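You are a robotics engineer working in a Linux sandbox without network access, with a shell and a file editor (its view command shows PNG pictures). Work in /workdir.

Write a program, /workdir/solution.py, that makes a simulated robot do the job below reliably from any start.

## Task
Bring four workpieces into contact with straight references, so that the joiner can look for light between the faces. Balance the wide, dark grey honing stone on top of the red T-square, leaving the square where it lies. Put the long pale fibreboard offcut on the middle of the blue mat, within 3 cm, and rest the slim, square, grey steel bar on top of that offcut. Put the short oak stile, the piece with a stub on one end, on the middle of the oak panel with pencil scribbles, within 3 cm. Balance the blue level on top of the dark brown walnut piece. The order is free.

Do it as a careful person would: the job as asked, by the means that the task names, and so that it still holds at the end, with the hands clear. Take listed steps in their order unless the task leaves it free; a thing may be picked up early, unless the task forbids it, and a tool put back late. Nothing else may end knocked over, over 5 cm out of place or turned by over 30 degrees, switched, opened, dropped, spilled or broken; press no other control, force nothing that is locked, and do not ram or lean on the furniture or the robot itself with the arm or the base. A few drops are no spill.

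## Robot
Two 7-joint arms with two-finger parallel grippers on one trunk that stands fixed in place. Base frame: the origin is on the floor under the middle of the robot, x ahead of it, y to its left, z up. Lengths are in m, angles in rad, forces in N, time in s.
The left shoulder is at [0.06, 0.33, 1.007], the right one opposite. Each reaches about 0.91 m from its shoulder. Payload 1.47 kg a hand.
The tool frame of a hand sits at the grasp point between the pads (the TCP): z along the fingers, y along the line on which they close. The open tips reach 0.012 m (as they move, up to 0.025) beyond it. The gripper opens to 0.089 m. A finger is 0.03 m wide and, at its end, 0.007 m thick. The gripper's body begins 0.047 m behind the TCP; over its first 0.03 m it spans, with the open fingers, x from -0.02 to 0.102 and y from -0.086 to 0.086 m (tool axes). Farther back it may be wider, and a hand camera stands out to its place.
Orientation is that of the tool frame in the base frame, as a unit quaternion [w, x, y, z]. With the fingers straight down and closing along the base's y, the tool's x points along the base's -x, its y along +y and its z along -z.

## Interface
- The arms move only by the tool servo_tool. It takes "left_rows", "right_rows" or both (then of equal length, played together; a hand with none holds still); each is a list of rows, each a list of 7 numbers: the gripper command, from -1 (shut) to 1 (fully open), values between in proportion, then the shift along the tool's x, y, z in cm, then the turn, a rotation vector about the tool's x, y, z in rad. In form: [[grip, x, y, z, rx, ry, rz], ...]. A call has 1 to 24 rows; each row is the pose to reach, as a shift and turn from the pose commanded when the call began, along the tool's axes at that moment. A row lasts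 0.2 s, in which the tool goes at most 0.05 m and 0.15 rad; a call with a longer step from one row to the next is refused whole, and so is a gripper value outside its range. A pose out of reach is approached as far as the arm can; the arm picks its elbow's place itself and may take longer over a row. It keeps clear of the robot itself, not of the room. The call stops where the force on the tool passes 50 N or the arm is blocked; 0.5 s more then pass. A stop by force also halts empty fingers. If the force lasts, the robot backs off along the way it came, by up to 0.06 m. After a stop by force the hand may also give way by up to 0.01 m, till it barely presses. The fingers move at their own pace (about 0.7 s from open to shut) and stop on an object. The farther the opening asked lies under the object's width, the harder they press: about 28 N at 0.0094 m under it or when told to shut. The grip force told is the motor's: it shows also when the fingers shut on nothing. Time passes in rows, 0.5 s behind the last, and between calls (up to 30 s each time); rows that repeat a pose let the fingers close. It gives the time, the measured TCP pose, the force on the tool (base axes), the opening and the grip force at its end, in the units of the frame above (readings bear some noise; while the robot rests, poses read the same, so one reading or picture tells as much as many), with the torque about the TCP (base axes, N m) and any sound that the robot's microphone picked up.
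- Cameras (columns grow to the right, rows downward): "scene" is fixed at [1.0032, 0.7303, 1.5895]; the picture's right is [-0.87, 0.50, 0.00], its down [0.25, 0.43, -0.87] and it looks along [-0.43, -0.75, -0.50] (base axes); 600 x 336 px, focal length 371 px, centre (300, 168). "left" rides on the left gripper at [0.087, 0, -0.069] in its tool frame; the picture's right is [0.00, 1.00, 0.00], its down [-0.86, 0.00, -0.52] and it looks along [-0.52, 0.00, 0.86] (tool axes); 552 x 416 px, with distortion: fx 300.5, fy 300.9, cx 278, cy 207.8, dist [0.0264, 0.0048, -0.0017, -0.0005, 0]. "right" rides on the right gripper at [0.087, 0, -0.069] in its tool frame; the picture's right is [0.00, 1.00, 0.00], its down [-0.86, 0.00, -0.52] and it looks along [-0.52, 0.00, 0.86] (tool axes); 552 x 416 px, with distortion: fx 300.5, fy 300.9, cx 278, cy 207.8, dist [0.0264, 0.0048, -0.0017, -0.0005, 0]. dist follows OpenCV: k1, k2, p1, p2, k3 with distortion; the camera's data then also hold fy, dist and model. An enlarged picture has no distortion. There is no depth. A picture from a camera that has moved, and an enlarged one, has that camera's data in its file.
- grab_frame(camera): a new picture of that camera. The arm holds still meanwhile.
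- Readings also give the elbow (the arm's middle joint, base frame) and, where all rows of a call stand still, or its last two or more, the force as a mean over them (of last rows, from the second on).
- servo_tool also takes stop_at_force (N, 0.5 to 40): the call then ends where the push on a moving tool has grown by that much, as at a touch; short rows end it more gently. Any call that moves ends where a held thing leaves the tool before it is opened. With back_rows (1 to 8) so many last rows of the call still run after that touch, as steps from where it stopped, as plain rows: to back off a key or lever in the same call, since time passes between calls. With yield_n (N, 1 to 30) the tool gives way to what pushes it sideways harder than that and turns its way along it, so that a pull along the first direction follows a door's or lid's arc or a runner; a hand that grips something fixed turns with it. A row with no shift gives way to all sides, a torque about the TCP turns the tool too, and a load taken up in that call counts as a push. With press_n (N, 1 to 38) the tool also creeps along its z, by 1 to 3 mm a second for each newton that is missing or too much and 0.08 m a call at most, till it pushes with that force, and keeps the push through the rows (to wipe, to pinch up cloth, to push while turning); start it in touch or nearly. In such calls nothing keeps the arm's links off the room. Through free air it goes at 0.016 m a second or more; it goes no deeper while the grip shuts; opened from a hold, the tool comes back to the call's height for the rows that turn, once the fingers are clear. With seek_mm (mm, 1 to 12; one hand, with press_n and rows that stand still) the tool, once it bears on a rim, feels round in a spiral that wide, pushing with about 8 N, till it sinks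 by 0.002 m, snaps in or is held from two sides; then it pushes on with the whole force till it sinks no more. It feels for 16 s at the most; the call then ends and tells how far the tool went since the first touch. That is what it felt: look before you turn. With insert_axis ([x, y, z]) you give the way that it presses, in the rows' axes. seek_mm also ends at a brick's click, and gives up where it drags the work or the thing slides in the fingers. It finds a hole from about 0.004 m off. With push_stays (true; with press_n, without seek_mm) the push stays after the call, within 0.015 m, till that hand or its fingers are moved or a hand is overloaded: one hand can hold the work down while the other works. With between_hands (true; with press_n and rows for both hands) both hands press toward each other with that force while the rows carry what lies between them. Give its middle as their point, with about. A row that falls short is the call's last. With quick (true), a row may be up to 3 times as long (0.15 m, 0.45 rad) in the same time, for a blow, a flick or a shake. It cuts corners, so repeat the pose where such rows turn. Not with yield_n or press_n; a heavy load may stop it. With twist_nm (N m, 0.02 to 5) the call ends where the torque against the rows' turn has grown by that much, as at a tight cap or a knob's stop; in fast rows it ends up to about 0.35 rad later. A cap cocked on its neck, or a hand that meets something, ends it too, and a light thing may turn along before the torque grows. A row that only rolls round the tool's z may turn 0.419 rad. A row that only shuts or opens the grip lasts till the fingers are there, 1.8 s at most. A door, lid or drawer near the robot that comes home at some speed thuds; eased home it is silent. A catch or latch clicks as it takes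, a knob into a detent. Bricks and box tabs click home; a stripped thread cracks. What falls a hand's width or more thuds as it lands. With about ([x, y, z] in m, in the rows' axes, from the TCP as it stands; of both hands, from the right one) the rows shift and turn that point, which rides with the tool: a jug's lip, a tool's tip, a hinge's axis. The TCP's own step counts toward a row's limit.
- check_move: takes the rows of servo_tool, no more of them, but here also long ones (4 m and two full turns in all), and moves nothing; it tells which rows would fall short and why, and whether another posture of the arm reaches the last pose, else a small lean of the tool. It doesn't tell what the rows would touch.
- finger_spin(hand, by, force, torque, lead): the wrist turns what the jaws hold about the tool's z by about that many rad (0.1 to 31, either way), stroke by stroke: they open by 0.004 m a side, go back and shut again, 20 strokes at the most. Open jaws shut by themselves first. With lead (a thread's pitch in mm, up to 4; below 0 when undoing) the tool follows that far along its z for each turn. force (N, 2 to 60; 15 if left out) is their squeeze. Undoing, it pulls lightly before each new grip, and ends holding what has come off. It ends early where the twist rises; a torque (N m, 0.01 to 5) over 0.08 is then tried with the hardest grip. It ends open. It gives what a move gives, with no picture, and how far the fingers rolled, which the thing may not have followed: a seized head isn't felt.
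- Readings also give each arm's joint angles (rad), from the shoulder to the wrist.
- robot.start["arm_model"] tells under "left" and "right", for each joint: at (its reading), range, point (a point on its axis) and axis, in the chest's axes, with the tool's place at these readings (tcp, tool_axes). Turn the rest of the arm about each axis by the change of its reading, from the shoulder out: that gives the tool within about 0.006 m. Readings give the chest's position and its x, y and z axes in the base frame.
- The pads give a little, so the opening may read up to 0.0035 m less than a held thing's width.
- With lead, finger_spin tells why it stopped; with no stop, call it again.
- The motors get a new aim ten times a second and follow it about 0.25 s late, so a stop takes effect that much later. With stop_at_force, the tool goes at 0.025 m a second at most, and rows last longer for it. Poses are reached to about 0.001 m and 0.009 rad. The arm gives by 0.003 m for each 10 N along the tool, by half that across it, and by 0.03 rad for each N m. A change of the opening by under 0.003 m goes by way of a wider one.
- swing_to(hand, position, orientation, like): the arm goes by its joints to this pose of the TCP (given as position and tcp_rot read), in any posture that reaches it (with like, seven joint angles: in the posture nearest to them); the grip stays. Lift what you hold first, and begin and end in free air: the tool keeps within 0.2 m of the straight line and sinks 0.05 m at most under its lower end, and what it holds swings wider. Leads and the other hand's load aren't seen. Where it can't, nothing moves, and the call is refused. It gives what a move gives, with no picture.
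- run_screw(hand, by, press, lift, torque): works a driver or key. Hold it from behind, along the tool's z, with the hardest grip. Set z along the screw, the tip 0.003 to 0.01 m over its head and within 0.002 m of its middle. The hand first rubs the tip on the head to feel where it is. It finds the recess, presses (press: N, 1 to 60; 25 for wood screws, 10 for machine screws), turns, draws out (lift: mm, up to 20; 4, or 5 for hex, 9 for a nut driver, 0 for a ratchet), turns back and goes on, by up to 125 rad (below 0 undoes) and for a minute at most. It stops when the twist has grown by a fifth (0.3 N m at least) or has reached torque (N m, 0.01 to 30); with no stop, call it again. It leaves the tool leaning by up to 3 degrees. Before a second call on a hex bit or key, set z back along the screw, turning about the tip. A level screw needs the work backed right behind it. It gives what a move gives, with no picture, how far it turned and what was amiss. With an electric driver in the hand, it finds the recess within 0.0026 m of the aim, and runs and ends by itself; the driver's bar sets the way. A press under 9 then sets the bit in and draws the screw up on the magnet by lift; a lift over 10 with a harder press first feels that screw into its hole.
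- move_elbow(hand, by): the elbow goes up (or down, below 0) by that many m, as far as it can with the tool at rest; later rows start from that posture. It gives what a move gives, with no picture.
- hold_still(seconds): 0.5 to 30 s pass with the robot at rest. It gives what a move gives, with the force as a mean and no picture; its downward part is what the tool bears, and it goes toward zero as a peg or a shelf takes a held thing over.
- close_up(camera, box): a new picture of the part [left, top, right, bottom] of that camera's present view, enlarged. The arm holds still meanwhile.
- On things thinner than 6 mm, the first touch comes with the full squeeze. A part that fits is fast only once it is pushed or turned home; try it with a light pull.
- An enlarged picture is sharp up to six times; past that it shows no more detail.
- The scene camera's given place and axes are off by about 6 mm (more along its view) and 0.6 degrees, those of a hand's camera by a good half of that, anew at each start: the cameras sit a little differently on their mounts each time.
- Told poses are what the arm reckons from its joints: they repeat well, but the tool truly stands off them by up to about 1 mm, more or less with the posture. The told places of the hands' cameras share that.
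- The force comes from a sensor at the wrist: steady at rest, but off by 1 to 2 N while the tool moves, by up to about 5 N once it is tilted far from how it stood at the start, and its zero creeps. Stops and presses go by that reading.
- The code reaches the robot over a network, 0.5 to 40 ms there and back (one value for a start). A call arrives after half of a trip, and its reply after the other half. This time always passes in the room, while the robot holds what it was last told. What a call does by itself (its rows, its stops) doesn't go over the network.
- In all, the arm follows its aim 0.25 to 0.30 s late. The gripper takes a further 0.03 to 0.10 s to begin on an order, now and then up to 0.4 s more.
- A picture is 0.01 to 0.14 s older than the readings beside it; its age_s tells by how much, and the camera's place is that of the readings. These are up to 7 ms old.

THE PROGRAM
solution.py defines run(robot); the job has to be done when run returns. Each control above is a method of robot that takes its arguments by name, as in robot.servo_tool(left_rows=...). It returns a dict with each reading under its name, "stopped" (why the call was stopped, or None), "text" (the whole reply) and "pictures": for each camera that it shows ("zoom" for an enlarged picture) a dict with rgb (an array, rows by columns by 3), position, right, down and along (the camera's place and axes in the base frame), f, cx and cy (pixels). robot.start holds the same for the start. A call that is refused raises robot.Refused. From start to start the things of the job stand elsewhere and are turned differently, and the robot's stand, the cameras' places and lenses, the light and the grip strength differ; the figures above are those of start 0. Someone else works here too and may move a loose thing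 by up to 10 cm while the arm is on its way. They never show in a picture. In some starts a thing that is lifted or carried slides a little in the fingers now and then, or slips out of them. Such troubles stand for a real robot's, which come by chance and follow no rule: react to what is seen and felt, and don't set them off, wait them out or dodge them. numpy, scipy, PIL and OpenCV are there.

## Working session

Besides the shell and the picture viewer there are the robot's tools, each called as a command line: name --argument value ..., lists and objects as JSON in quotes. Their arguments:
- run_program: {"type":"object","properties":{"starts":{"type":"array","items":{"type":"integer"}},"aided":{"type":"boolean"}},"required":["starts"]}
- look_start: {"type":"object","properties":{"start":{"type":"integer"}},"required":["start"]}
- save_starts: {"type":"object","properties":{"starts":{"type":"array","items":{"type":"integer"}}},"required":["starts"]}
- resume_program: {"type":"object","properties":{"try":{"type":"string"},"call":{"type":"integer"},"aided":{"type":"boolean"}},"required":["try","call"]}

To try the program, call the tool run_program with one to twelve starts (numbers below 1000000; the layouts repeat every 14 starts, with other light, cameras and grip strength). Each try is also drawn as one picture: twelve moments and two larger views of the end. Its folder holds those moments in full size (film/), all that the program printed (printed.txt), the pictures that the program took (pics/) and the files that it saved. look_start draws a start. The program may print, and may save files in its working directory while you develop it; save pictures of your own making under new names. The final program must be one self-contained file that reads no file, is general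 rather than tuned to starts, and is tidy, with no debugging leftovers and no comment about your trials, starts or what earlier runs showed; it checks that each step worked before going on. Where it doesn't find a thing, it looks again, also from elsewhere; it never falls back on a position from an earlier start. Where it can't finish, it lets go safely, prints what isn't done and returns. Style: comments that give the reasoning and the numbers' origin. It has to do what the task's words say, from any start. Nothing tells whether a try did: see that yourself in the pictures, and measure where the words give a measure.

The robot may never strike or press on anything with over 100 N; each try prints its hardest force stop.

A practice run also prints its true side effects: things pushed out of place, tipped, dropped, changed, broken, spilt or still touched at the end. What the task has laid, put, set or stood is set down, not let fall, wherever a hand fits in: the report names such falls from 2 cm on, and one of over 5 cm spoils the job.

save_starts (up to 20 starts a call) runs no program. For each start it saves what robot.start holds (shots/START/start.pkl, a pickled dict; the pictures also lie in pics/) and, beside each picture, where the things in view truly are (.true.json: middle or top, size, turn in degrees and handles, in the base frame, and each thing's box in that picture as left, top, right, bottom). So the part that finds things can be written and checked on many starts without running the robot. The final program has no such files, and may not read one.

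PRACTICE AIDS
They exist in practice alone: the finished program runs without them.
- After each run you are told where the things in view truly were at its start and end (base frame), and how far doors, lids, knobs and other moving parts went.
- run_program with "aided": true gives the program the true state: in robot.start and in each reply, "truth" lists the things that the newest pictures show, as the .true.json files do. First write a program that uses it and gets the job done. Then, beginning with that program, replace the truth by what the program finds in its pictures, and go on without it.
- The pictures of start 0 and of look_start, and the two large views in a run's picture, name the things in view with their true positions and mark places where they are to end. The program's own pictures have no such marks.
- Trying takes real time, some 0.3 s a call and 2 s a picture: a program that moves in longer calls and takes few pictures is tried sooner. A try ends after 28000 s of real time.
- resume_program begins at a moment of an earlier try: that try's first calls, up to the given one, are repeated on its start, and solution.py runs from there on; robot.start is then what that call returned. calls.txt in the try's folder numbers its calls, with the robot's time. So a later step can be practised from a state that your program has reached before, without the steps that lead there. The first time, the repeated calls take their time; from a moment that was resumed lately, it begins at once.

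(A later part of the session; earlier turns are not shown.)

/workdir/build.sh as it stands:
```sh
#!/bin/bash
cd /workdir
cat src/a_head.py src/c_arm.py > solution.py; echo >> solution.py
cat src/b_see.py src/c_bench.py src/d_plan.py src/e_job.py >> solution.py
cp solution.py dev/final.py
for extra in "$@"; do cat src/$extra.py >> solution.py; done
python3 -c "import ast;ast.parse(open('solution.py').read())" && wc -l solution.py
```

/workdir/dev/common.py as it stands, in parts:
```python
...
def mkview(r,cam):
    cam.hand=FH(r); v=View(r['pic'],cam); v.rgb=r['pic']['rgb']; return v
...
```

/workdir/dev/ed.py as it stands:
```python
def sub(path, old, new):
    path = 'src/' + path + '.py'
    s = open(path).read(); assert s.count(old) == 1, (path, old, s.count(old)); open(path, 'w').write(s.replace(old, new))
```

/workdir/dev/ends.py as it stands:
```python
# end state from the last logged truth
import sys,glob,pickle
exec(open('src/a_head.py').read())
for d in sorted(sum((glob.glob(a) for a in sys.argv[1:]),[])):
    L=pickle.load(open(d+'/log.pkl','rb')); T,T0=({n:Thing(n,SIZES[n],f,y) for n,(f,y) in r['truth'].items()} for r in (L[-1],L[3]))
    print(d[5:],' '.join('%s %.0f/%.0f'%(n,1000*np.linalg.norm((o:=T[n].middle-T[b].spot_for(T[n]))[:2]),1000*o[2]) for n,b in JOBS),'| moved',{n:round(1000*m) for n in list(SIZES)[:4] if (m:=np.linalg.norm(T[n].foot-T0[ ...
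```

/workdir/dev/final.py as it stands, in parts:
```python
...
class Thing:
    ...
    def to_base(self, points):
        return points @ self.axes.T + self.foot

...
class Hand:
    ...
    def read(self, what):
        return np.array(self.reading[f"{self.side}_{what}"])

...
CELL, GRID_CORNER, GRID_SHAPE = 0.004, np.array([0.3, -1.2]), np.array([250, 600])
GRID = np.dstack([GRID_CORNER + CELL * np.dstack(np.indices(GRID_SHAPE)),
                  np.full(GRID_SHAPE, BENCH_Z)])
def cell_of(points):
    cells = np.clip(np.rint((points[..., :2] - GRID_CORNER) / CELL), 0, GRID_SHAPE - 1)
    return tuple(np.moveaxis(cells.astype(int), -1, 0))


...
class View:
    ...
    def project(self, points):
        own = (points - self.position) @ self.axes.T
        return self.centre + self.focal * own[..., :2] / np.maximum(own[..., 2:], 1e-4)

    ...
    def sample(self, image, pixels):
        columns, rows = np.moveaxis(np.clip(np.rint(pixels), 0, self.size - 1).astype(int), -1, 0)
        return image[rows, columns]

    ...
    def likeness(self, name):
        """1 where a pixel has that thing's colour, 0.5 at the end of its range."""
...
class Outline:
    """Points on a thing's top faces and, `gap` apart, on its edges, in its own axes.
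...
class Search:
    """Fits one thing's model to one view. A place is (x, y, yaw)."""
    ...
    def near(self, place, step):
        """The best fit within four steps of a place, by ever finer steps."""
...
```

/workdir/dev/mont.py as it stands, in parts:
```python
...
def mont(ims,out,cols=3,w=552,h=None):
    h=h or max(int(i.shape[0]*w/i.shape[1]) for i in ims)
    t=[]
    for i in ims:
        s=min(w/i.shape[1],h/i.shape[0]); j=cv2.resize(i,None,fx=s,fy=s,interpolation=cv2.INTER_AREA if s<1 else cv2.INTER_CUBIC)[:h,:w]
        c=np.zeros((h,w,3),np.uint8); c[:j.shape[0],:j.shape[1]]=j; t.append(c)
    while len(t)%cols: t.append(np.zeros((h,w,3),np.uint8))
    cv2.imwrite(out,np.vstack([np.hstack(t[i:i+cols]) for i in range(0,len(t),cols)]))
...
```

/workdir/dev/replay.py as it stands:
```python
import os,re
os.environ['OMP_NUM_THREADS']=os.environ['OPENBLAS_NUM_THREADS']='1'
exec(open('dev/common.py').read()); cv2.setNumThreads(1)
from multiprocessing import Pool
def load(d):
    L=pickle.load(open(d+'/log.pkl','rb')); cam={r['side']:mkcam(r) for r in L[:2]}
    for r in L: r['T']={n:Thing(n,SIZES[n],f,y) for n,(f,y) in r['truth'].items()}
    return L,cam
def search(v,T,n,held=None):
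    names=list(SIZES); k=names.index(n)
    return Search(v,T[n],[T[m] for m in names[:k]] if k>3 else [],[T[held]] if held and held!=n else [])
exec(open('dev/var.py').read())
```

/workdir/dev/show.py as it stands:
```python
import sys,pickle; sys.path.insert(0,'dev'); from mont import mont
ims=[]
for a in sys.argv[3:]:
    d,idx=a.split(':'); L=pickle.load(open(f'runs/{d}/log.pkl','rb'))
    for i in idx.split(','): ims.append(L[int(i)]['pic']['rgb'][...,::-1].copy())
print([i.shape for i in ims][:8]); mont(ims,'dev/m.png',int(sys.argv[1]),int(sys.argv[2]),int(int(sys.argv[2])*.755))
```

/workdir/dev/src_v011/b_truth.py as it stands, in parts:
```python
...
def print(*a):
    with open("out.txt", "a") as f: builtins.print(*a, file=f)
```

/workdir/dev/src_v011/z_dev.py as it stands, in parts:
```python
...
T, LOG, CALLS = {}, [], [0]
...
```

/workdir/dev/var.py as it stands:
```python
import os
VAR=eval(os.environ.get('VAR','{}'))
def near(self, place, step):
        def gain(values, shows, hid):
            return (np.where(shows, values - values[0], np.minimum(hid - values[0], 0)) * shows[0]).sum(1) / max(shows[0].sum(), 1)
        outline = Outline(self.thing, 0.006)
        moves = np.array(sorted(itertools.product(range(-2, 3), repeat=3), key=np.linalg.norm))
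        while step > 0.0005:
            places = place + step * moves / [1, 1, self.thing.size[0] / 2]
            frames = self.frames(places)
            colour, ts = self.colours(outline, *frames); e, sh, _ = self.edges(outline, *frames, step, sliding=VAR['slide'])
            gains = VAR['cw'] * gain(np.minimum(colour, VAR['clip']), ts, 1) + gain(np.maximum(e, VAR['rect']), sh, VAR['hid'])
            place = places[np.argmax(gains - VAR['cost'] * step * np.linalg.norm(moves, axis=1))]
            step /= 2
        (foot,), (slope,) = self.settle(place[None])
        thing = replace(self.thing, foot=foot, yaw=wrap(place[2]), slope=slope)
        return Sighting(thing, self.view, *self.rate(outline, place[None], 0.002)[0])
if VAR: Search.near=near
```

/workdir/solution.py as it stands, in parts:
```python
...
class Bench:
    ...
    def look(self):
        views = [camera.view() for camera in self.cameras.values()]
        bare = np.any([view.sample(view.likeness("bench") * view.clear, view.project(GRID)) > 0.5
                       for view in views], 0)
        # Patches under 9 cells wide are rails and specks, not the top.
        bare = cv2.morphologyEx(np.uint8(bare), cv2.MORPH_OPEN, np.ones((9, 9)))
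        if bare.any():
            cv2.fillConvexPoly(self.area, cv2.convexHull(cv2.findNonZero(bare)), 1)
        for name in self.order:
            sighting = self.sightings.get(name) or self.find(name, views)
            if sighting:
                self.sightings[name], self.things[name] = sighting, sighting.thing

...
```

run_program --starts '[47,48,49,50,51,52,53,54,55,56,57,58]' --aided true

```text
start 47: the program ran to its end; ended at 192 s after 119 calls; force stops 0; side effects: none; picture: runs/013_start47/film.png
truly, at the start (base frame, m): honing stone middle [0.552, 0.119, 1.05], turned -1.0 degrees; long t-square middle [0.745, -0.04, 1.044], turned -90.0 degrees; fibreboard offcut middle [0.598, 0.468, 1.055], turned -90.0 degrees; top side of the mat top [0.79, 0.4, 1.044], turned -90.0 degrees; steel parallel block middle [0.615, -0.02, 1.051], turned -90.0 degrees; tenoned oak stile middle [0.572, -0.12, 1.055], turned -90.0 degrees; pencilled oak panel middle [0.986, -0.098, 1.05], turned -45.0 degrees; pocket level middle [0.63, -0.22, 1.051], turned -90.0 degrees; walnut sample block middle [0.702, -0.356, 1.052], turned -96.0 degrees
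truly, at the end (base frame, m): honing stone middle [0.777, -0.023, 1.056], turned -45.0 degrees; long t-square middle [0.745, -0.04, 1.044], turned -90.0 degrees; fibreboard offcut middle [0.792, 0.402, 1.059], turned -165.0 degrees; top side of the mat top [0.79, 0.4, 1.044], turned -90.0 degrees; steel parallel block middle [0.784, 0.4, 1.085], turned -75.0 degrees; tenoned oak stile middle [0.987, -0.094, 1.075], turned -74.0 degrees; pencilled oak panel middle [0.986, -0.098, 1.05], turned -45.0 degrees; pocket level middle [0.702, -0.355, 1.075], turned -95.0 degrees; walnut sample block middle [0.702, -0.356, 1.052], turned -96.0 degrees
All pieces lie on their references.

start 48: the program ran to its end; ended at 186 s after 110 calls; force stops 0; side effects: none; picture: runs/013_start48/film.png
truly, at the start (base frame, m): honing stone middle [0.521, 0.227, 1.05], turned 106.0 degrees; long t-square middle [0.695, 0.11, 1.044], turned -90.0 degrees; fibreboard offcut middle [0.547, 0.412, 1.055], turned -90.0 degrees; top side of the mat top [0.74, 0.55, 1.044], turned -90.0 degrees; steel parallel block middle [0.565, 0.13, 1.051], turned -90.0 degrees; tenoned oak stile middle [0.523, 0.03, 1.055], turned -90.0 degrees; pencilled oak panel middle [0.94, 0.271, 1.05], turned 93.0 degrees; pocket level middle [0.58, -0.07, 1.051], turned -90.0 degrees; walnut sample block middle [0.678, -0.225, 1.052], turned -83.0 degrees
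truly, at the end (base frame, m): honing stone middle [0.731, 0.109, 1.056], turned 45.0 degrees; long t-square middle [0.695, 0.11, 1.044], turned -90.0 degrees; fibreboard offcut middle [0.742, 0.549, 1.059], turned -134.0 degrees; top side of the mat top [0.74, 0.55, 1.044], turned -90.0 degrees; steel parallel block middle [0.742, 0.548, 1.085], turned -45.0 degrees; tenoned oak stile middle [0.945, 0.272, 1.075], turned -94.0 degrees; pencilled oak panel middle [0.94, 0.271, 1.05], turned 93.0 degrees; pocket level middle [0.677, -0.226, 1.075], turned -83.0 degrees; walnut sample block middle [0.678, -0.225, 1.052], turned -83.0 degrees
All pieces lie on their references.

start 49: the program ran to its end; ended at 215 s after 133 calls; force stops 0; side effects: none; picture: runs/013_start49/film.png
truly, at the start (base frame, m): honing stone middle [0.536, 0.51, 1.05], turned -85.0 degrees; long t-square middle [0.695, 0.21, 1.044], turned -90.0 degrees; fibreboard offcut middle [0.526, 0.661, 1.055], turned -90.0 degrees; top side of the mat top [0.74, 0.65, 1.044], turned -90.0 degrees; steel parallel block middle [0.565, 0.23, 1.051], turned -90.0 degrees; tenoned oak stile middle [0.523, 0.13, 1.055], turned -90.0 degrees; pencilled oak panel middle [0.893, 0.337, 1.05], turned -91.0 degrees; pocket level middle [0.58, 0.03, 1.051], turned -90.0 degrees; walnut sample block middle [0.508, -0.133, 1.052], turned 45.0 degrees
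truly, at the end (base frame, m): honing stone middle [0.728, 0.216, 1.056], turned -150.0 degrees; long t-square middle [0.695, 0.21, 1.044], turned -90.0 degrees; fibreboard offcut middle [0.74, 0.648, 1.059], turned -120.0 degrees; top side of the mat top [0.74, 0.65, 1.044], turned -90.0 degrees; steel parallel block middle [0.741, 0.648, 1.085], turned -31.0 degrees; tenoned oak stile middle [0.896, 0.336, 1.075], turned -89.0 degrees; pencilled oak panel middle [0.893, 0.337, 1.05], turned -91.0 degrees; pocket level middle [0.506, -0.13, 1.075], turned -135.0 degrees; walnut sample block middle [0.508, -0.133, 1.052], turned 45.0 degrees
Setback with the level: the level is not where it was seen
Setback with the offcut: stopped in row 4 (left hand): the held thing left the tool; the commanded pose is now
All pieces lie on their references.

start 50: the program ran to its end; ended at 185 s after 111 calls; force stops 0; side effects: none; picture: runs/013_start50/film.png
truly, at the start (base frame, m): honing stone middle [0.498, 0.34, 1.05], turned -122.0 degrees; long t-square middle [0.695, 0.21, 1.044], turned -90.0 degrees; fibreboard offcut middle [0.474, 0.605, 1.055], turned -90.0 degrees; top side of the mat top [0.74, 0.65, 1.044], turned -90.0 degrees; steel parallel block middle [0.565, 0.23, 1.051], turned -90.0 degrees; tenoned oak stile middle [0.523, 0.13, 1.055], turned -90.0 degrees; pencilled oak panel middle [0.885, 0.093, 1.05], turned 99.0 degrees; pocket level middle [0.58, 0.03, 1.051], turned -90.0 degrees; walnut sample block middle [0.507, -0.087, 1.052], turned 153.0 degrees
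truly, at the end (base frame, m): honing stone middle [0.728, 0.217, 1.056], turned -150.0 degrees; long t-square middle [0.695, 0.21, 1.044], turned -90.0 degrees; fibreboard offcut middle [0.743, 0.655, 1.059], turned -135.0 degrees; top side of the mat top [0.74, 0.65, 1.044], turned -90.0 degrees; steel parallel block middle [0.745, 0.656, 1.085], turned -45.0 degrees; tenoned oak stile middle [0.89, 0.091, 1.075], turned -106.0 degrees; pencilled oak panel middle [0.885, 0.093, 1.05], turned 99.0 degrees; pocket level middle [0.506, -0.084, 1.075], turned -27.0 degrees; walnut sample block middle [0.507, -0.087, 1.052], turned 153.0 degrees
All pieces lie on their references.

start 51: the program ran to its end; ended at 181 s after 110 calls; force stops 0; side effects: none; picture: runs/013_start51/film.png
truly, at the start (base frame, m): honing stone middle [0.58, -0.17, 1.05], turned -90.0 degrees; long t-square middle [0.695, -0.29, 1.044], turned -90.0 degrees; fibreboard offcut middle [0.577, 0.14, 1.055], turned -90.0 degrees; top side of the mat top [0.74, 0.15, 1.044], turned -90.0 degrees; steel parallel block middle [0.565, -0.27, 1.051], turned -90.0 degrees; tenoned oak stile middle [0.522, -0.37, 1.055], turned -90.0 degrees; pencilled oak panel middle [0.921, -0.153, 1.05], turned 77.0 degrees; pocket level middle [0.58, -0.47, 1.051], turned -90.0 degrees; walnut sample block middle [0.522, -0.606, 1.052], turned -82.0 degrees; pale pencil middle [0.517, 0.41, 1.043], turned -75.0 degrees
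truly, at the end (base frame, m): honing stone middle [0.725, -0.285, 1.056], turned -44.0 degrees; long t-square middle [0.695, -0.29, 1.044], turned -90.0 degrees; fibreboard offcut middle [0.738, 0.149, 1.059], turned 31.0 degrees; top side of the mat top [0.74, 0.15, 1.044], turned -90.0 degrees; steel parallel block middle [0.739, 0.148, 1.085], turned -60.0 degrees; tenoned oak stile middle [0.923, -0.157, 1.075], turned -88.0 degrees; pencilled oak panel middle [0.921, -0.153, 1.05], turned 77.0 degrees; pocket level middle [0.521, -0.606, 1.075], turned -82.0 degrees; walnut sample block middle [0.522, -0.606, 1.052], turned -82.0 degrees; pale pencil middle [0.517, 0.41, 1.043], turned -75.0 degrees
All pieces lie on their references.

start 52: the program ran to its end; ended at 242 s after 151 calls; force stops 0; side effects: none; picture: runs/013_start52/film.png
truly, at the start (base frame, m): honing stone middle [0.52, -0.03, 1.05], turned -149.0 degrees; long t-square middle [0.695, -0.19, 1.044], turned -90.0 degrees; fibreboard offcut middle [0.578, 0.292, 1.055], turned -90.0 degrees; top side of the mat top [0.74, 0.25, 1.044], turned -90.0 degrees; steel parallel block middle [0.565, -0.17, 1.051], turned -90.0 degrees; tenoned oak stile middle [0.522, -0.27, 1.055], turned -90.0 degrees; pencilled oak panel middle [0.956, -0.322, 1.05], turned -120.0 degrees; pocket level middle [0.58, -0.37, 1.051], turned -90.0 degrees; walnut sample block middle [0.611, -0.531, 1.052], turned -120.0 degrees
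truly, at the end (base frame, m): honing stone middle [0.727, -0.198, 1.056], turned 121.0 degrees; long t-square middle [0.695, -0.19, 1.044], turned -90.0 degrees; fibreboard offcut middle [0.743, 0.25, 1.059], turned -45.0 degrees; top side of the mat top [0.74, 0.25, 1.044], turned -90.0 degrees; steel parallel block middle [0.745, 0.251, 1.085], turned -135.0 degrees; tenoned oak stile middle [0.962, -0.323, 1.075], turned -90.0 degrees; pencilled oak panel middle [0.956, -0.322, 1.05], turned -120.0 degrees; pocket level middle [0.61, -0.53, 1.075], turned -121.0 degrees; walnut sample block middle [0.611, -0.531, 1.052], turned -120.0 degrees
Setback with the stile: the stile is not where it was seen
Setback with the level: the level slipped out
Setback with the offcut: stopped in row 4 (left hand): the held thing left the tool; the commanded pose is now
All pieces lie on their references.

start 53: the program ran to its end; ended at 222 s after 138 calls; force stops 0; side effects: none; picture: runs/013_start53/film.png
truly, at the start (base frame, m): honing stone middle [0.519, 0.114, 1.05], turned 164.0 degrees; long t-square middle [0.695, -0.09, 1.044], turned -90.0 degrees; fibreboard offcut middle [0.591, 0.297, 1.055], turned -90.0 degrees; top side of the mat top [0.74, 0.35, 1.044], turned -90.0 degrees; steel parallel block middle [0.565, -0.07, 1.051], turned -90.0 degrees; tenoned oak stile middle [0.522, -0.17, 1.055], turned -90.0 degrees; pencilled oak panel middle [0.938, -0.308, 1.05], turned -161.0 degrees; pocket level middle [0.58, -0.27, 1.051], turned -90.0 degrees; walnut sample block middle [0.631, -0.43, 1.052], turned 68.0 degrees
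truly, at the end (base frame, m): honing stone middle [0.727, -0.093, 1.056], turned 150.0 degrees; long t-square middle [0.695, -0.09, 1.044], turned -90.0 degrees; fibreboard offcut middle [0.74, 0.349, 1.059], turned -15.0 degrees; top side of the mat top [0.74, 0.35, 1.044], turned -90.0 degrees; steel parallel block middle [0.741, 0.35, 1.085], turned -104.0 degrees; tenoned oak stile middle [0.941, -0.309, 1.075], turned -89.0 degrees; pencilled oak panel middle [0.938, -0.308, 1.05], turned -161.0 degrees; pocket level middle [0.629, -0.431, 1.075], turned -113.0 degrees; walnut sample block middle [0.631, -0.43, 1.052], turned 68.0 degrees
Setback with the level: the level slipped out
Setback with the bar: stopped in row 5 (left hand): the held thing left the tool; the commanded pose is now th
All pieces lie on their references.

start 54: the program ran to its end; ended at 177 s after 109 calls; force stops 0; side effects: none; picture: runs/013_start54/film.png
truly, at the start (base frame, m): honing stone middle [0.507, -0.157, 1.05], turned 54.0 degrees; long t-square middle [0.695, -0.29, 1.044], turned -90.0 degrees; fibreboard offcut middle [0.512, 0.114, 1.055], turned -90.0 degrees; top side of the mat top [0.74, 0.15, 1.044], turned -90.0 degrees; steel parallel block middle [0.565, -0.27, 1.051], turned -90.0 degrees; tenoned oak stile middle [0.522, -0.37, 1.055], turned -90.0 degrees; pencilled oak panel middle [0.948, -0.373, 1.05], turned -32.0 degrees; pocket level middle [0.58, -0.47, 1.051], turned -90.0 degrees; walnut sample block middle [0.536, -0.594, 1.052], turned 164.0 degrees; non-slip mat middle [0.74, 0.15, 1.042], turned -90.0 degrees; pale pencil middle [0.517, 0.41, 1.043], turned -75.0 degrees
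truly, at the end (base frame, m): honing stone middle [0.727, -0.294, 1.056], turned 121.0 degrees; long t-square middle [0.695, -0.29, 1.044], turned -90.0 degrees; fibreboard offcut middle [0.743, 0.15, 1.059], turned 30.0 degrees; top side of the mat top [0.74, 0.15, 1.044], turned -90.0 degrees; steel parallel block middle [0.742, 0.152, 1.085], turned -61.0 degrees; tenoned oak stile middle [0.954, -0.374, 1.075], turned -91.0 degrees; pencilled oak panel middle [0.948, -0.373, 1.05], turned -32.0 degrees; pocket level middle [0.536, -0.598, 1.075], turned -16.0 degrees; walnut sample block middle [0.536, -0.594, 1.052], turned 164.0 degrees; pale pencil middle [0.517, 0.41, 1.043], turned -75.0 degrees
All pieces lie on their references.

start 55: the program ran to its end; ended at 197 s after 121 calls; force stops 0; side effects: none; picture: runs/013_start55/film.png
truly, at the start (base frame, m): honing stone middle [0.514, -0.038, 1.05], turned -106.0 degrees; long t-square middle [0.695, -0.19, 1.044], turned -90.0 degrees; fibreboard offcut middle [0.602, 0.183, 1.055], turned -90.0 degrees; top side of the mat top [0.74, 0.25, 1.044], turned -90.0 degrees; steel parallel block middle [0.565, -0.17, 1.051], turned -90.0 degrees; tenoned oak stile middle [0.522, -0.27, 1.055], turned -90.0 degrees; pencilled oak panel middle [0.946, -0.201, 1.05], turned 160.0 degrees; pocket level middle [0.58, -0.37, 1.051], turned -90.0 degrees; walnut sample block middle [0.52, -0.512, 1.052], turned -148.0 degrees; non-slip mat middle [0.74, 0.25, 1.042], turned -90.0 degrees
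truly, at the end (base frame, m): honing stone middle [0.728, -0.196, 1.056], turned -60.0 degrees; long t-square middle [0.695, -0.19, 1.044], turned -90.0 degrees; fibreboard offcut middle [0.741, 0.25, 1.059], turned -15.0 degrees; top side of the mat top [0.74, 0.25, 1.044], turned -90.0 degrees; steel parallel block middle [0.731, 0.253, 1.085], turned -105.0 degrees; tenoned oak stile middle [0.95, -0.201, 1.075], turned -81.0 degrees; pencilled oak panel middle [0.946, -0.201, 1.05], turned 160.0 degrees; pocket level middle [0.519, -0.511, 1.075], turned -148.0 degrees; walnut sample block middle [0.52, -0.512, 1.052], turned -148.0 degrees
truly, parts that move: blue tool case lid turns from 0 (shut) to 105 (open) degrees: -0 at the start, -0 to -0 on the way, -0 at the end
All pieces lie on their references.

start 56: the program ran to its end; ended at 197 s after 121 calls; force stops 0; side effects: none; picture: runs/013_start56/film.png
truly, at the start (base frame, m): honing stone middle [0.528, 0.017, 1.05], turned -158.0 degrees; long t-square middle [0.695, -0.19, 1.044], turned -90.0 degrees; fibreboard offcut middle [0.582, 0.26, 1.055], turned -90.0 degrees; top side of the mat top [0.74, 0.25, 1.044], turned -90.0 degrees; steel parallel block middle [0.565, -0.17, 1.051], turned -90.0 degrees; tenoned oak stile middle [0.522, -0.27, 1.055], turned -90.0 degrees; pencilled oak panel middle [0.915, -0.228, 1.05], turned -84.0 degrees; pocket level middle [0.58, -0.37, 1.051], turned -90.0 degrees; walnut sample block middle [0.581, -0.528, 1.052], turned -118.0 degrees; non-slip mat middle [0.74, 0.25, 1.042], turned -90.0 degrees
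truly, at the end (base frame, m): honing stone middle [0.728, -0.192, 1.056], turned 120.0 degrees; long t-square middle [0.695, -0.19, 1.044], turned -90.0 degrees; fibreboard offcut middle [0.736, 0.247, 1.059], turned -30.0 degrees; top side of the mat top [0.74, 0.25, 1.044], turned -90.0 degrees; steel parallel block middle [0.737, 0.246, 1.085], turned -120.0 degrees; tenoned oak stile middle [0.919, -0.229, 1.075], turned -85.0 degrees; pencilled oak panel middle [0.915, -0.228, 1.05], turned -84.0 degrees; pocket level middle [0.582, -0.526, 1.075], turned -118.0 degrees; walnut sample block middle [0.581, -0.528, 1.052], turned -118.0 degrees
Setback with the bar: the bar is not where it was seen
All pieces lie on their references.

start 57: the program ran to its end; ended at 206 s after 126 calls; force stops 0; side effects: none; picture: runs/013_start57/film.png
truly, at the start (base frame, m): honing stone middle [0.499, -0.052, 1.05], turned 154.0 degrees; long t-square middle [0.695, -0.19, 1.044], turned -90.0 degrees; fibreboard offcut middle [0.513, 0.311, 1.055], turned -90.0 degrees; top side of the mat top [0.74, 0.25, 1.044], turned -90.0 degrees; steel parallel block middle [0.565, -0.17, 1.051], turned -90.0 degrees; tenoned oak stile middle [0.523, -0.27, 1.055], turned -90.0 degrees; pencilled oak panel middle [0.92, -0.275, 1.05], turned 71.0 degrees; pocket level middle [0.58, -0.37, 1.051], turned -90.0 degrees; walnut sample block middle [0.563, -0.506, 1.052], turned -94.0 degrees; non-slip mat middle [0.74, 0.25, 1.042], turned -90.0 degrees; pale pencil middle [0.517, 0.51, 1.043], turned -75.0 degrees
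truly, at the end (base frame, m): honing stone middle [0.73, -0.198, 1.056], turned 121.0 degrees; long t-square middle [0.695, -0.19, 1.044], turned -90.0 degrees; fibreboard offcut middle [0.738, 0.25, 1.059], turned -29.0 degrees; top side of the mat top [0.74, 0.25, 1.044], turned -90.0 degrees; steel parallel block middle [0.738, 0.25, 1.085], turned -120.0 degrees; tenoned oak stile middle [0.918, -0.28, 1.075], turned -86.0 degrees; pencilled oak panel middle [0.92, -0.275, 1.05], turned 71.0 degrees; pocket level middle [0.562, -0.508, 1.075], turned -94.0 degrees; walnut sample block middle [0.563, -0.506, 1.052], turned -94.0 degrees
Setback with the level: the level slipped out
All pieces lie on their references.

start 58: the program ran to its end; ended at 185 s after 109 calls; force stops 0; side effects: none; picture: runs/013_start58/film.png
truly, at the start (base frame, m): honing stone middle [0.54, -0.05, 1.05], turned 20.0 degrees; long t-square middle [0.695, -0.19, 1.044], turned -90.0 degrees; fibreboard offcut middle [0.536, 0.147, 1.055], turned -90.0 degrees; top side of the mat top [0.74, 0.25, 1.044], turned -90.0 degrees; steel parallel block middle [0.565, -0.17, 1.051], turned -90.0 degrees; tenoned oak stile middle [0.522, -0.27, 1.055], turned -90.0 degrees; pencilled oak panel middle [0.933, -0.224, 1.05], turned 56.0 degrees; pocket level middle [0.58, -0.37, 1.051], turned -90.0 degrees; walnut sample block middle [0.716, -0.538, 1.052], turned -105.0 degrees; non-slip mat middle [0.74, 0.25, 1.042], turned -90.0 degrees
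truly, at the end (base frame, m): honing stone middle [0.728, -0.189, 1.056], turned -30.0 degrees; long t-square middle [0.695, -0.19, 1.044], turned -90.0 degrees; fibreboard offcut middle [0.739, 0.249, 1.059], turned -30.0 degrees; top side of the mat top [0.74, 0.25, 1.044], turned -90.0 degrees; steel parallel block middle [0.739, 0.249, 1.085], turned -121.0 degrees; tenoned oak stile middle [0.941, -0.221, 1.075], turned -83.0 degrees; pencilled oak panel middle [0.933, -0.224, 1.05], turned 56.0 degrees; pocket level middle [0.716, -0.538, 1.075], turned -105.0 degrees; walnut sample block middle [0.716, -0.538, 1.052], turned -105.0 degrees
All pieces lie on their references.
```

```bash
cd /workdir && python3 dev/ends.py 'runs/013*'; python3 dev/t_slide.py 'runs/013*'; python3 dev/stat.py 'runs/013*' | cut -c1-170; for s in 52 53 57; do echo == $s; grep -B4 -A9 "level slipped" runs/013_start$s/out.txt | grep -E "level|feel" | cut -c1-150; done; echo; grep -E "PLAN|PRINT|NONE|check" runs/013_start55/out.txt | cut -c1-120
```

```text
013_start47 stile 4/0 level 1/0 stone 1/0 offcut 3/0 bar 8/0 | moved {}
013_start48 stile 1/0 level 1/0 stone 3/0 offcut 2/0 bar 1/0 | moved {}
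013_start49 stile 2/0 level 4/0 stone 0/0 offcut 2/0 bar 1/0 | moved {}
013_start50 stile 1/0 level 3/0 stone 0/0 offcut 6/0 bar 2/0 | moved {}
013_start51 stile 5/0 level 1/0 stone 3/0 offcut 2/0 bar 1/0 | moved {}
013_start52 stile 2/0 level 1/0 stone 1/0 offcut 3/0 bar 2/0 | moved {}
013_start53 stile 2/0 level 2/0 stone 1/0 offcut 1/0 bar 1/0 | moved {}
013_start54 stile 2/0 level 4/0 stone 1/0 offcut 3/0 bar 2/0 | moved {}
013_start55 stile 1/0 level 1/0 stone 0/0 offcut 1/0 bar 10/0 | moved {}
013_start56 stile 1/0 level 2/0 stone 0/0 offcut 5/0 bar 1/0 | moved {}
013_start57 stile 8/0 level 2/0 stone 2/0 offcut 2/0 bar 0/0 | moved {}
013_start58 stile 4/0 level 0/0 stone 0/0 offcut 1/0 bar 0/0 | moved {}
013_start51 12 stile drop 5 along 6 ['False [-0.4 0.2 -0.6', 'True [ 0.2 -0.2 11.7', 'False [0.2 0.1 3.5']
013_start52 77 stone drop 7 along 0 ['False [-0.4 -1. -0.1', 'True [-0.4 -0.6 15.4', 'False [-0.1 -0.3 6.5']
013_start53 46 level drop 4 along 0 ['False [-0. 0.1 1. ', 'True [ 0.2 -0.2 12.2', 'False [-0.2 -0.2 4.4']
013_start54 32 level drop 0 along -9 ['False [0.3 0.4 0.3', 'True [0.9 0.2 8.3']
013_start57 66 stone drop 4 along 3 ['False [0.4 0.3 0.5', 'True [ 0.3 -0. 12.4', 'False [-0.1 -0. 4.2']
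013_start57 86 offcut drop 4 along 0 ['False [ 0.1 0.3 -0.5', 'True [-0.3 0. 12.5', 'False [-0.2 0. 4.5']
Counter({'stile': 12, 'level': 12, 'stone': 12, 'offcut': 12, 'bar': 12}) {'offcut': [4, 4], 'bar': [5]}
013_start49 2   sight level v12 l sc -0.26 col 0.00 edge 0.16 seen 0.72 err [ 15. -65.   0.] -0.1 off [ 8. 11.  0.] -0.9
013_start52 2   sight stile v6 r sc -0.26 col 0.23 edge 0.08 seen 0.87 err [-87.  10.   0.] -10.8 off [ 7. -2.  0.] -13.4
013_start55 {'find walnut': 2}
013_start56 2   sight bar v30 l sc -0.30 col 0.00 edge 0.05 seen 0.66 err [-38. -70.   0.] 13.0 off [ 7. 11.  0.] 9.2
find bar 81 err [9.  6.  1.5] off [0. 0. 0.] min col/edge/seen [0.8  0.64 0.99] edge med/max 0.72 0.77
find level 81 err [7.  8.  1.2] off [0. 0. 0.] min col/edge/seen [0.71 0.78 0.97] edge med/max 0.85 0.9
find mat 81 err [6.  9.  1.1] off [0. 0. 0.] min col/edge/seen [0.61 0.73 0.78] edge med/max 0.89 0.9
find offcut 81 err [8.  6.  1.4] off [0. 0. 0.] min col/edge/seen [0.82 0.6  0.78] edge med/max 0.68 0.81
find panel 81 err [13.  16.   1.6] off [0. 0. 0.] min col/edge/seen [0.79 0.68 0.87] edge med/max 0.74 0.79
find square 81 err [14.  10.   1.3] off [0. 0. 0.] min col/edge/seen [0.75 0.8  0.85] edge med/max 0.84 0.88
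find stone 81 err [13.  13.   2.6] off [0. 0. 0.] min col/edge/seen [0.74 0.66 0.9 ] edge med/max 0.75 0.8
find walnut 81 err [5.  9.  1.3] off [0. 0. 0.] min col/edge/seen [0.72 0.68 0.6 ] edge med/max 0.81 0.84
findZ stile 81 err [15.  15.   1.8] off [0. 0. 0.] min col/edge/seen [0.81 0.45 1.  ] edge med/max 0.55 0.65
sight1 bar 14 err [6.  3.  0.8] off [10.   7.   1.4] min col/edge/seen [0.95 0.8  1.  ] edge med/max 0.86 0.88
sight1 level 16 err [8. 2. 1.] off [9.  6.  0.7] min col/edge/seen [0.66 0.79 0.85] edge med/max 0.91 0.94
sight1 offcut 14 err [4.  3.  0.7] off [5.  5.  0.7] min col/edge/seen [0.87 0.59 1.  ] edge med/max 0.7 0.76
sight1 stile 13 err [5.  2.  1.9] off [4.  3.  1.6] min col/edge/seen [0.85 0.52 1.  ] edge med/max 0.61 0.65
sight1 stone 12 err [4.  1.  1.1] off [ 7.  10.   1.1] min col/edge/seen [0.84 0.65 1.  ] edge med/max 0.83 0.86
sight2 bar 13 err [6.  3.  0.9] off [1.  1.  0.6] min col/edge/seen [0.79 0.87 0.55] edge med/max 0.88 0.88
sight2 level 15 err [14.  2.  1.] off [8.  2.  0.4] min col/edge/seen [0.64 0.84 0.62] edge med/max 0.94 0.95
sight2 offcut 14 err [3.  3.  0.7] off [3.  1.  0.4] min col/edge/seen [0.79 0.53 0.6 ] edge med/max 0.73 0.77
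sight2 stile 12 err [10.  1.  1.] off [4. 1. 1.] min col/edge/seen [0.74 0.48 0.73] edge med/max 0.54 0.62
sight2 stone 12 err [5.  2.  1.1] off [1.  1.  0.7] min col/edge/seen [0.86 0.67 0.67] edge med/max 0.86 0.87
sight3 mat 12 err [5.  4.  1.6] off [7.  8.  1.6] min col/edge/seen [0.92 0.6  0.14] edge med/max 0.88 0.91
sight3 offcut 12 err [22.   3.   0.8] off [27.   4.   1.4] min col/edge/seen [0.76 0.69 0.24] edge med/max 0.85 0.92
sight3 panel 12 err [7. 7. 1.] off [10.   8.   0.8] min col/edge/seen [0.74 0.51 0.45] edge med/max 0.65 0.78
sight3 square 12 err [34.  5.  1.] off [30.  8.  1.] min col/edge/seen [0.62 0.8  0.16] edge med/max 0.92 0.96
sight3 walnut 12 err [5.  2.  0.8] off [5.  7.  1.3] min col/edge/seen [0.5  0.55 0.36] edge med/max 0.8 0.89
sight4 panel 1 err [4.  2.  1.3] off [2.  0.  0.6] min col/edge/seen [0.92 0.74 0.83] edge med/max 0.74 0.74
sight5 stile 1 err [3.  2.  1.5] off [1.  3.  1.6] min col/edge/seen [0.83 0.6  1.  ] edge med/max 0.6 0.6
== 52
PLAN call 43 level -> walnut right lean 10 back 0.000 raised 0.000 open 0.060 pick 0 place -30 [0. 0. 0.]
  sight level v17 r [ 0.582 -0.369  0.013] sc 0.97 col 0.89 edge 0.93 seen 1.00 slope 0.00 w 0.028 err [2. 1. 0.] 0.7 off [4. 3. 0.] 0.7
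  sight level v18 r [ 0.581 -0.369  0.013] sc 0.73 col 0.86 edge 0.95 seen 0.75 slope 0.00 w 0.028 err [1. 1. 0.] 0.7 off [-1.  0.  0.] 0.0
    feel False [-0.1  0.2  0.5] [-0.1 -0.1  0.4] 0.0602
PRINT Setback with the level: the level slipped out
  find level v20 r [ 0.585 -0.363  0.093] sc 0.84 col 0.84 edge 0.83 seen 1.00 slope 0.00 w 0.028 err [-0. -1.  0.] 0.3
== 53
PLAN call 32 level -> walnut right lean 10 back 0.000 raised 0.000 open 0.060 pick 0 place -22 [0. 0. 0.]
  sight level v11 r [ 0.58  -0.271 -0.006] sc 0.87 col 0.73 edge 0.93 seen 1.00 slope 0.00 w 0.028 err [-0. -1.  0.] -0.4 off [1. 2. 0.] -0.4
  sight level v12 r [ 0.58  -0.27  -0.006] sc 0.63 col 0.76 edge 0.94 seen 0.68 slope 0.00 w 0.028 err [-0. -0.  0.] -0.4 off [-0.  1.  0.] 0.0
    feel False [-0.1  0.   0.2] [-0.4  0.1  0. ] 0.06
PRINT Setback with the level: the level slipped out
  find level v14 r [ 0.583 -0.272  0.156] sc 0.86 col 0.85 edge 0.85 seen 1.00 slope 0.00 w 0.028 err [-2. -3.  0.] -0.0
== 57
PLAN call 33 level -> walnut right lean 0 back 0.000 raised 0.000 open 0.060 pick 0 place -4 [0. 0. 0.]
  sight level v11 r [ 0.575 -0.37   0.006] sc 0.76 col 0.79 edge 0.79 seen 1.00 slope 0.00 w 0.028 err [-5.  0.  0.] 0.4 off [-9.  0.  0.] 0.4
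  sight level v12 r [ 0.575 -0.37  -0.001] sc 0.62 col 0.79 edge 0.84 seen 0.76 slope 0.00 w 0.028 err [-5.  0.  0.] -0.1 off [0. 0. 0.] -0.4
    feel False [-0.2  0.2  0.2] [ 0.  -0.1  0.1] 0.06
PRINT Setback with the level: the level slipped out
  find level v14 r [ 0.583 -0.379  0.086] sc 0.85 col 0.87 edge 0.83 seen 1.00 slope 0.00 w 0.028 err [ 3. -0.  0.] -0.1

  find walnut NONE
  find walnut NONE
PLAN call 24 stile -> panel right lean 60 back 0.020 raised 0.000 open 0.072 pick 0 place 8 [ 0. -0.  0.]
PLAN call 43 level -> walnut right lean 0 back 0.000 raised 0.000 open 0.060 pick -0 place -58 [0. 0. 0.]
PLAN call 62 stone -> square right lean 20 back 0.000 raised 0.000 open 0.077 pick -16 place 30 [0.    0.025 0.   ]
PLAN call 82 offcut -> mat left lean 20 back 0.000 raised 0.008 open 0.089 pick -90 place -15 [0. 0. 0.]
PLAN call 102 bar -> offcut left lean 40 back 0.000 raised 0.000 open 0.056 pick 0 place -15 [0. 0. 0.]
PRINT All pieces lie on their references./workdir/dev/stat.py:14: DeprecationWarning: 'count' is passed as positional argument
  if L[i+1].startswith('PRINT Setback') and 'not where' in L[i+1]: print(f[5:16],ph,re.sub(r' \[.*?\] sc',' sc',re.sub('slope.* err','err',l),1)); continue
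```

```bash
cd /workdir && grep "walnut" runs/013_start55/out.txt | cut -c1-140; cat > dev/t_one.py <<'E'
exec(open('dev/replay.py').read())
L,cam=load('runs/'+sys.argv[1]); n=sys.argv[2]
for i in map(int,sys.argv[3].split(',')):
    r=L[i]; v=mkview(r,cam[r['side']]); t=r['T'][n]; s=Search(v,t,[],[]); f=s.near(t.place,0.004)
    px=v.project(f.thing.to_base(Outline(t,0.01).top)); tn=v.sample(cv2.GaussianBlur(v.tones,(0,0),1.2),px)
    print(i,r['side'],'dist' in r['pic'],'sc %.2f col %.2f edge %.2f seen %.2f'%(f.score,f.colour,f.edge,f.seen),'tones',np.percentile(tn,[10,50,90],axis=0).T.round(2).tolist(),'wood',cam[r['side']].wood)
E
python3 dev/t_one.py 013_start55 walnut 3,4,5,6,7,8 | sed 's/0000[0-9]*//g; s/9999[0-9]*//g'; python3 dev/show.py 3 420 013_start55:3,4,5,8,9,13
```

```text
  find walnut NONE
  find walnut NONE
  find walnut v8 r [ 0.517 -0.512  2.122] sc 0.85 col 0.91 edge 0.81 seen 1.00 slope 0.00 w 0.080 err [-2. -3.  0.] -0.4
  find walnut v13 r [ 0.516 -0.514  2.122] sc 0.85 col 0.90 edge 0.82 seen 1.00 slope 0.00 w 0.080 err [-0. -4.  0.] -0.4
PLAN call 43 level -> walnut right lean 0 back 0.000 raised 0.000 open 0.060 pick -0 place -58 [0. 0. 0.]
  sight walnut v17 r [ 0.519 -0.513  2.122] sc 0.34 col 0.94 edge 0.78 seen 0.48 slope 0.00 w 0.080 err [ 1. -1.  0.] -0.4 off [-1. -3.  0.]
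  find walnut v19 r [ 0.515 -0.513  2.124] sc 0.64 col 0.93 edge 0.77 seen 0.84 slope 0.00 w 0.080 err [-2. -5.  0.] -0.3
  find walnut v25 r [ 0.516 -0.513  2.122] sc 0.61 col 0.93 edge 0.81 seen 0.84 slope 0.00 w 0.080 err [-1. -4.  0.] -0.4
  find walnut v31 r [ 0.517 -0.514  2.122] sc 0.61 col 0.92 edge 0.80 seen 0.84 slope 0.00 w 0.080 err [ 0. -4.  0.] -0.4
  find walnut v37 r [ 0.517 -0.514  2.122] sc 0.62 col 0.93 edge 0.81 seen 0.83 slope 0.00 w 0.080 err [ 0. -4.  0.] -0.4
3 right True sc 0.86 col 0.91 edge 0.81 seen 1.00 tones [[-1.03, -0.94, -0.9], [0.24, 0.26, 0.29], [0.09, 0.13, 0.17]] wood [5.25 0.11 0.2 ]
4 right False sc 0.00 col 0.00 edge 0.00 seen 0.00 tones [[-0.47, -0.29, -0.15], [0.02, 0.03, 0.04], [0.02, 0.03, 0.05]] wood [5.25 0.11 0.2 ]
5 left True sc 0.00 col 0.00 edge 0.00 seen 0.00 tones [[-1.35, -1.35, -1.35], [-0.11, -0.11, -0.11], [-0.22, -0.22, -0.22]] wood [5.31 0.11 0.2 ]
6 right True sc 0.18 col 0.96 edge 0.88 seen 0.20 tones [[-1.7, -1.54, -0.93], [-0.11, -0.09, 0.26], [-0.21, -0.17, 0.13]] wood [5.25 0.11 0.2 ]
7 left True sc 0.07 col 0.00 edge 0.44 seen 0.31 tones [[-1.66, -0.9, -0.48], [0.02, 0.06, 0.28], [0.04, 0.07, 0.18]] wood [5.31 0.11 0.2 ]
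8 right True sc 0.85 col 0.91 edge 0.81 seen 1.00 tones [[-1.0, -0.92, -0.85], [0.23, 0.26, 0.29], [0.09, 0.13, 0.16]] wood [5.25 0.11 0.2 ]
[(416, 552, 3), (417, 552, 3), (416, 552, 3), (416, 552, 3), (416, 552, 3), (416, 552, 3)]
```

View /workdir/dev/m.png

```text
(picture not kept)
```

```bash
cd /workdir && cat > dev/t_area2.py <<'E'
exec(open('dev/replay.py').read())
def one(d):
    L,cam=load(d); views=[mkview(r,cam[r['side']]) for r in L[2:4]]; out=[]
    bare0=np.any([v.sample(v.likeness("bench")*v.clear,v.project(GRID))>0.5 for v in views],0)
    bare=cv2.morphologyEx(np.uint8(bare0),cv2.MORPH_OPEN,np.ones((9,9))); hull=cv2.convexHull(cv2.findNonZero(bare))
    m={n:CELL*cv2.pointPolygonTest(hull,tuple(map(float,cell_of(t.foot)[::-1])),True) for n,t in L[3]['T'].items()}
    n=min(m,key=m.get); im=np.uint8(np.dstack([bare0*120+bare*135]*3)).copy(); cv2.polylines(im,[hull],True,(0,0,255))
    for t in L[3]['T'].values(): cv2.circle(im,tuple(map(int,cell_of(t.foot)[::-1])),2,(0,255,0),-1)
    return round(m[n],3),n,d[5:],im[::-1,::-1].copy()
R=sorted(Pool().map(one,glob.glob('runs/00[89]*')+glob.glob('runs/01[23]*')),key=lambda r:r[0])
print([r[:3] for r in R[:14]]); mont([r[3] for r in R[:4]],'dev/m.png',2,600,250)
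E
python3 dev/t_area2.py
```

```text
[(-0.055, 'walnut', '013_start55'), (-0.035, 'walnut', '008_start31'), (-0.027, 'walnut', '009_start35'), (-0.022, 'walnut', '008_start26'), (-0.021, 'walnut', '013_start49'), (-0.019, 'walnut', '009_start40'), (-0.011, 'walnut', '013_start50'), (0.017, 'offcut', '008_start22'), (0.02, 'walnut', '008_start23'), (0.029, 'walnut', '009_start37'), (0.037, 'walnut', '013_start51'), (0.044, 'stone', '012_start43'), (0.045, 'walnut', '013_start54'), (0.046, 'stone', '013_start57')]
```

View /workdir/dev/m.png

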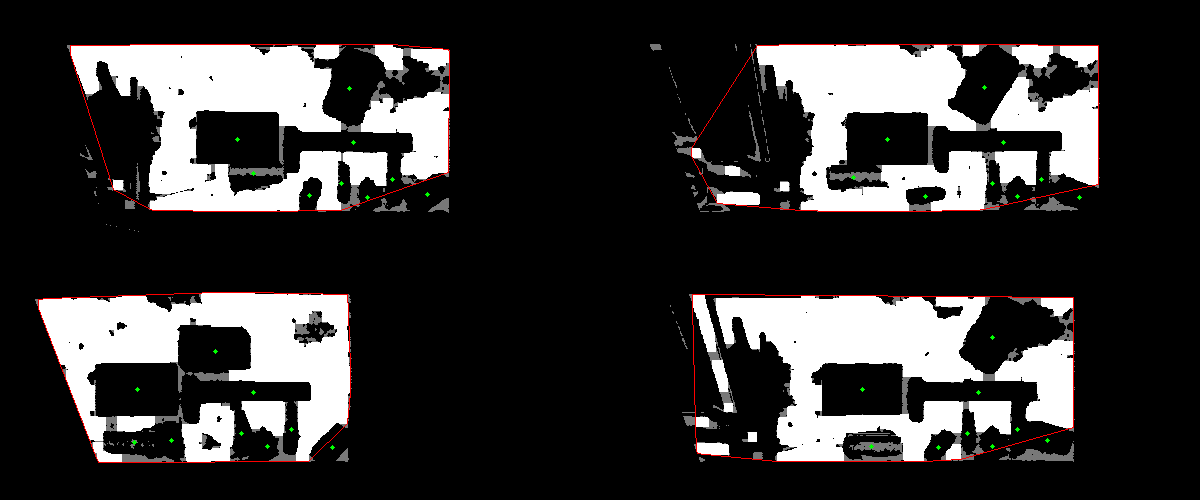

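```bash
cd /workdir && python3 - <<'E'
exec(open('dev/ed.py').read())
sub('c_bench','''            cv2.fillConvexPoly(self.area, cv2.convexHull(cv2.findNonZero(bare)), 1)
''','''            # The rectangle round them takes in corners that things cover, too.
            corners = cv2.boxPoints(cv2.minAreaRect(cv2.findNonZero(bare)))
            cv2.fillConvexPoly(self.area, np.int32(np.rint(corners)), 1)
''')
E
sed -i 's/hull=cv2.convexHull(cv2.findNonZero(bare))/hull=np.int32(np.rint(cv2.boxPoints(cv2.minAreaRect(cv2.findNonZero(bare)))))/; s/return round(m\[n\],3),n,d\[5:\],/return round(m[n],3),n,(d[5:],round(wrap(cv2.minAreaRect(cv2.findNonZero(bare))[2],90),1)),/' dev/t_area2.py; echo 'print("max tilt",max(abs(r[2][1]) for r in R))' >> dev/t_area2.py; python3 dev/t_area2.py | cut -c1-400; ./build.sh; awk 'length>104{print FILENAME": "FNR": "length}' solution.py; python3 -m pyflakes solution.py 2>&1 | head
```

```text
[(0.016, 'offcut', ('013_start50', 0.0)), (0.02, 'offcut', ('008_start22', 0.0)), (0.045, 'stone', ('012_start43', 0.2)), (0.048, 'stone', ('009_start33', 0.0)), (0.048, 'stone', ('008_start19', 0.0)), (0.048, 'stone', ('012_start33', 0.0)), (0.051, 'stone', ('013_start57', 0.1)), (0.052, 'stone', ('008_start29', 0.4)), (0.052, 'stile', ('008_start23', 0.0)), (0.052, 'walnut', ('009_start30', 0.0)
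max tilt 1.0
1157 solution.py
solution.py: 440: 108
solution.py: 611: 107
solution.py: 674: 105
solution.py: 772: 109
solution.py: 810: 105
solution.py: 860: 105
solution.py: 936: 106
solution.py: 942: 108
solution.py: 972: 107
solution.py: 1067: 110
python3.13: No module named pyflakes
```

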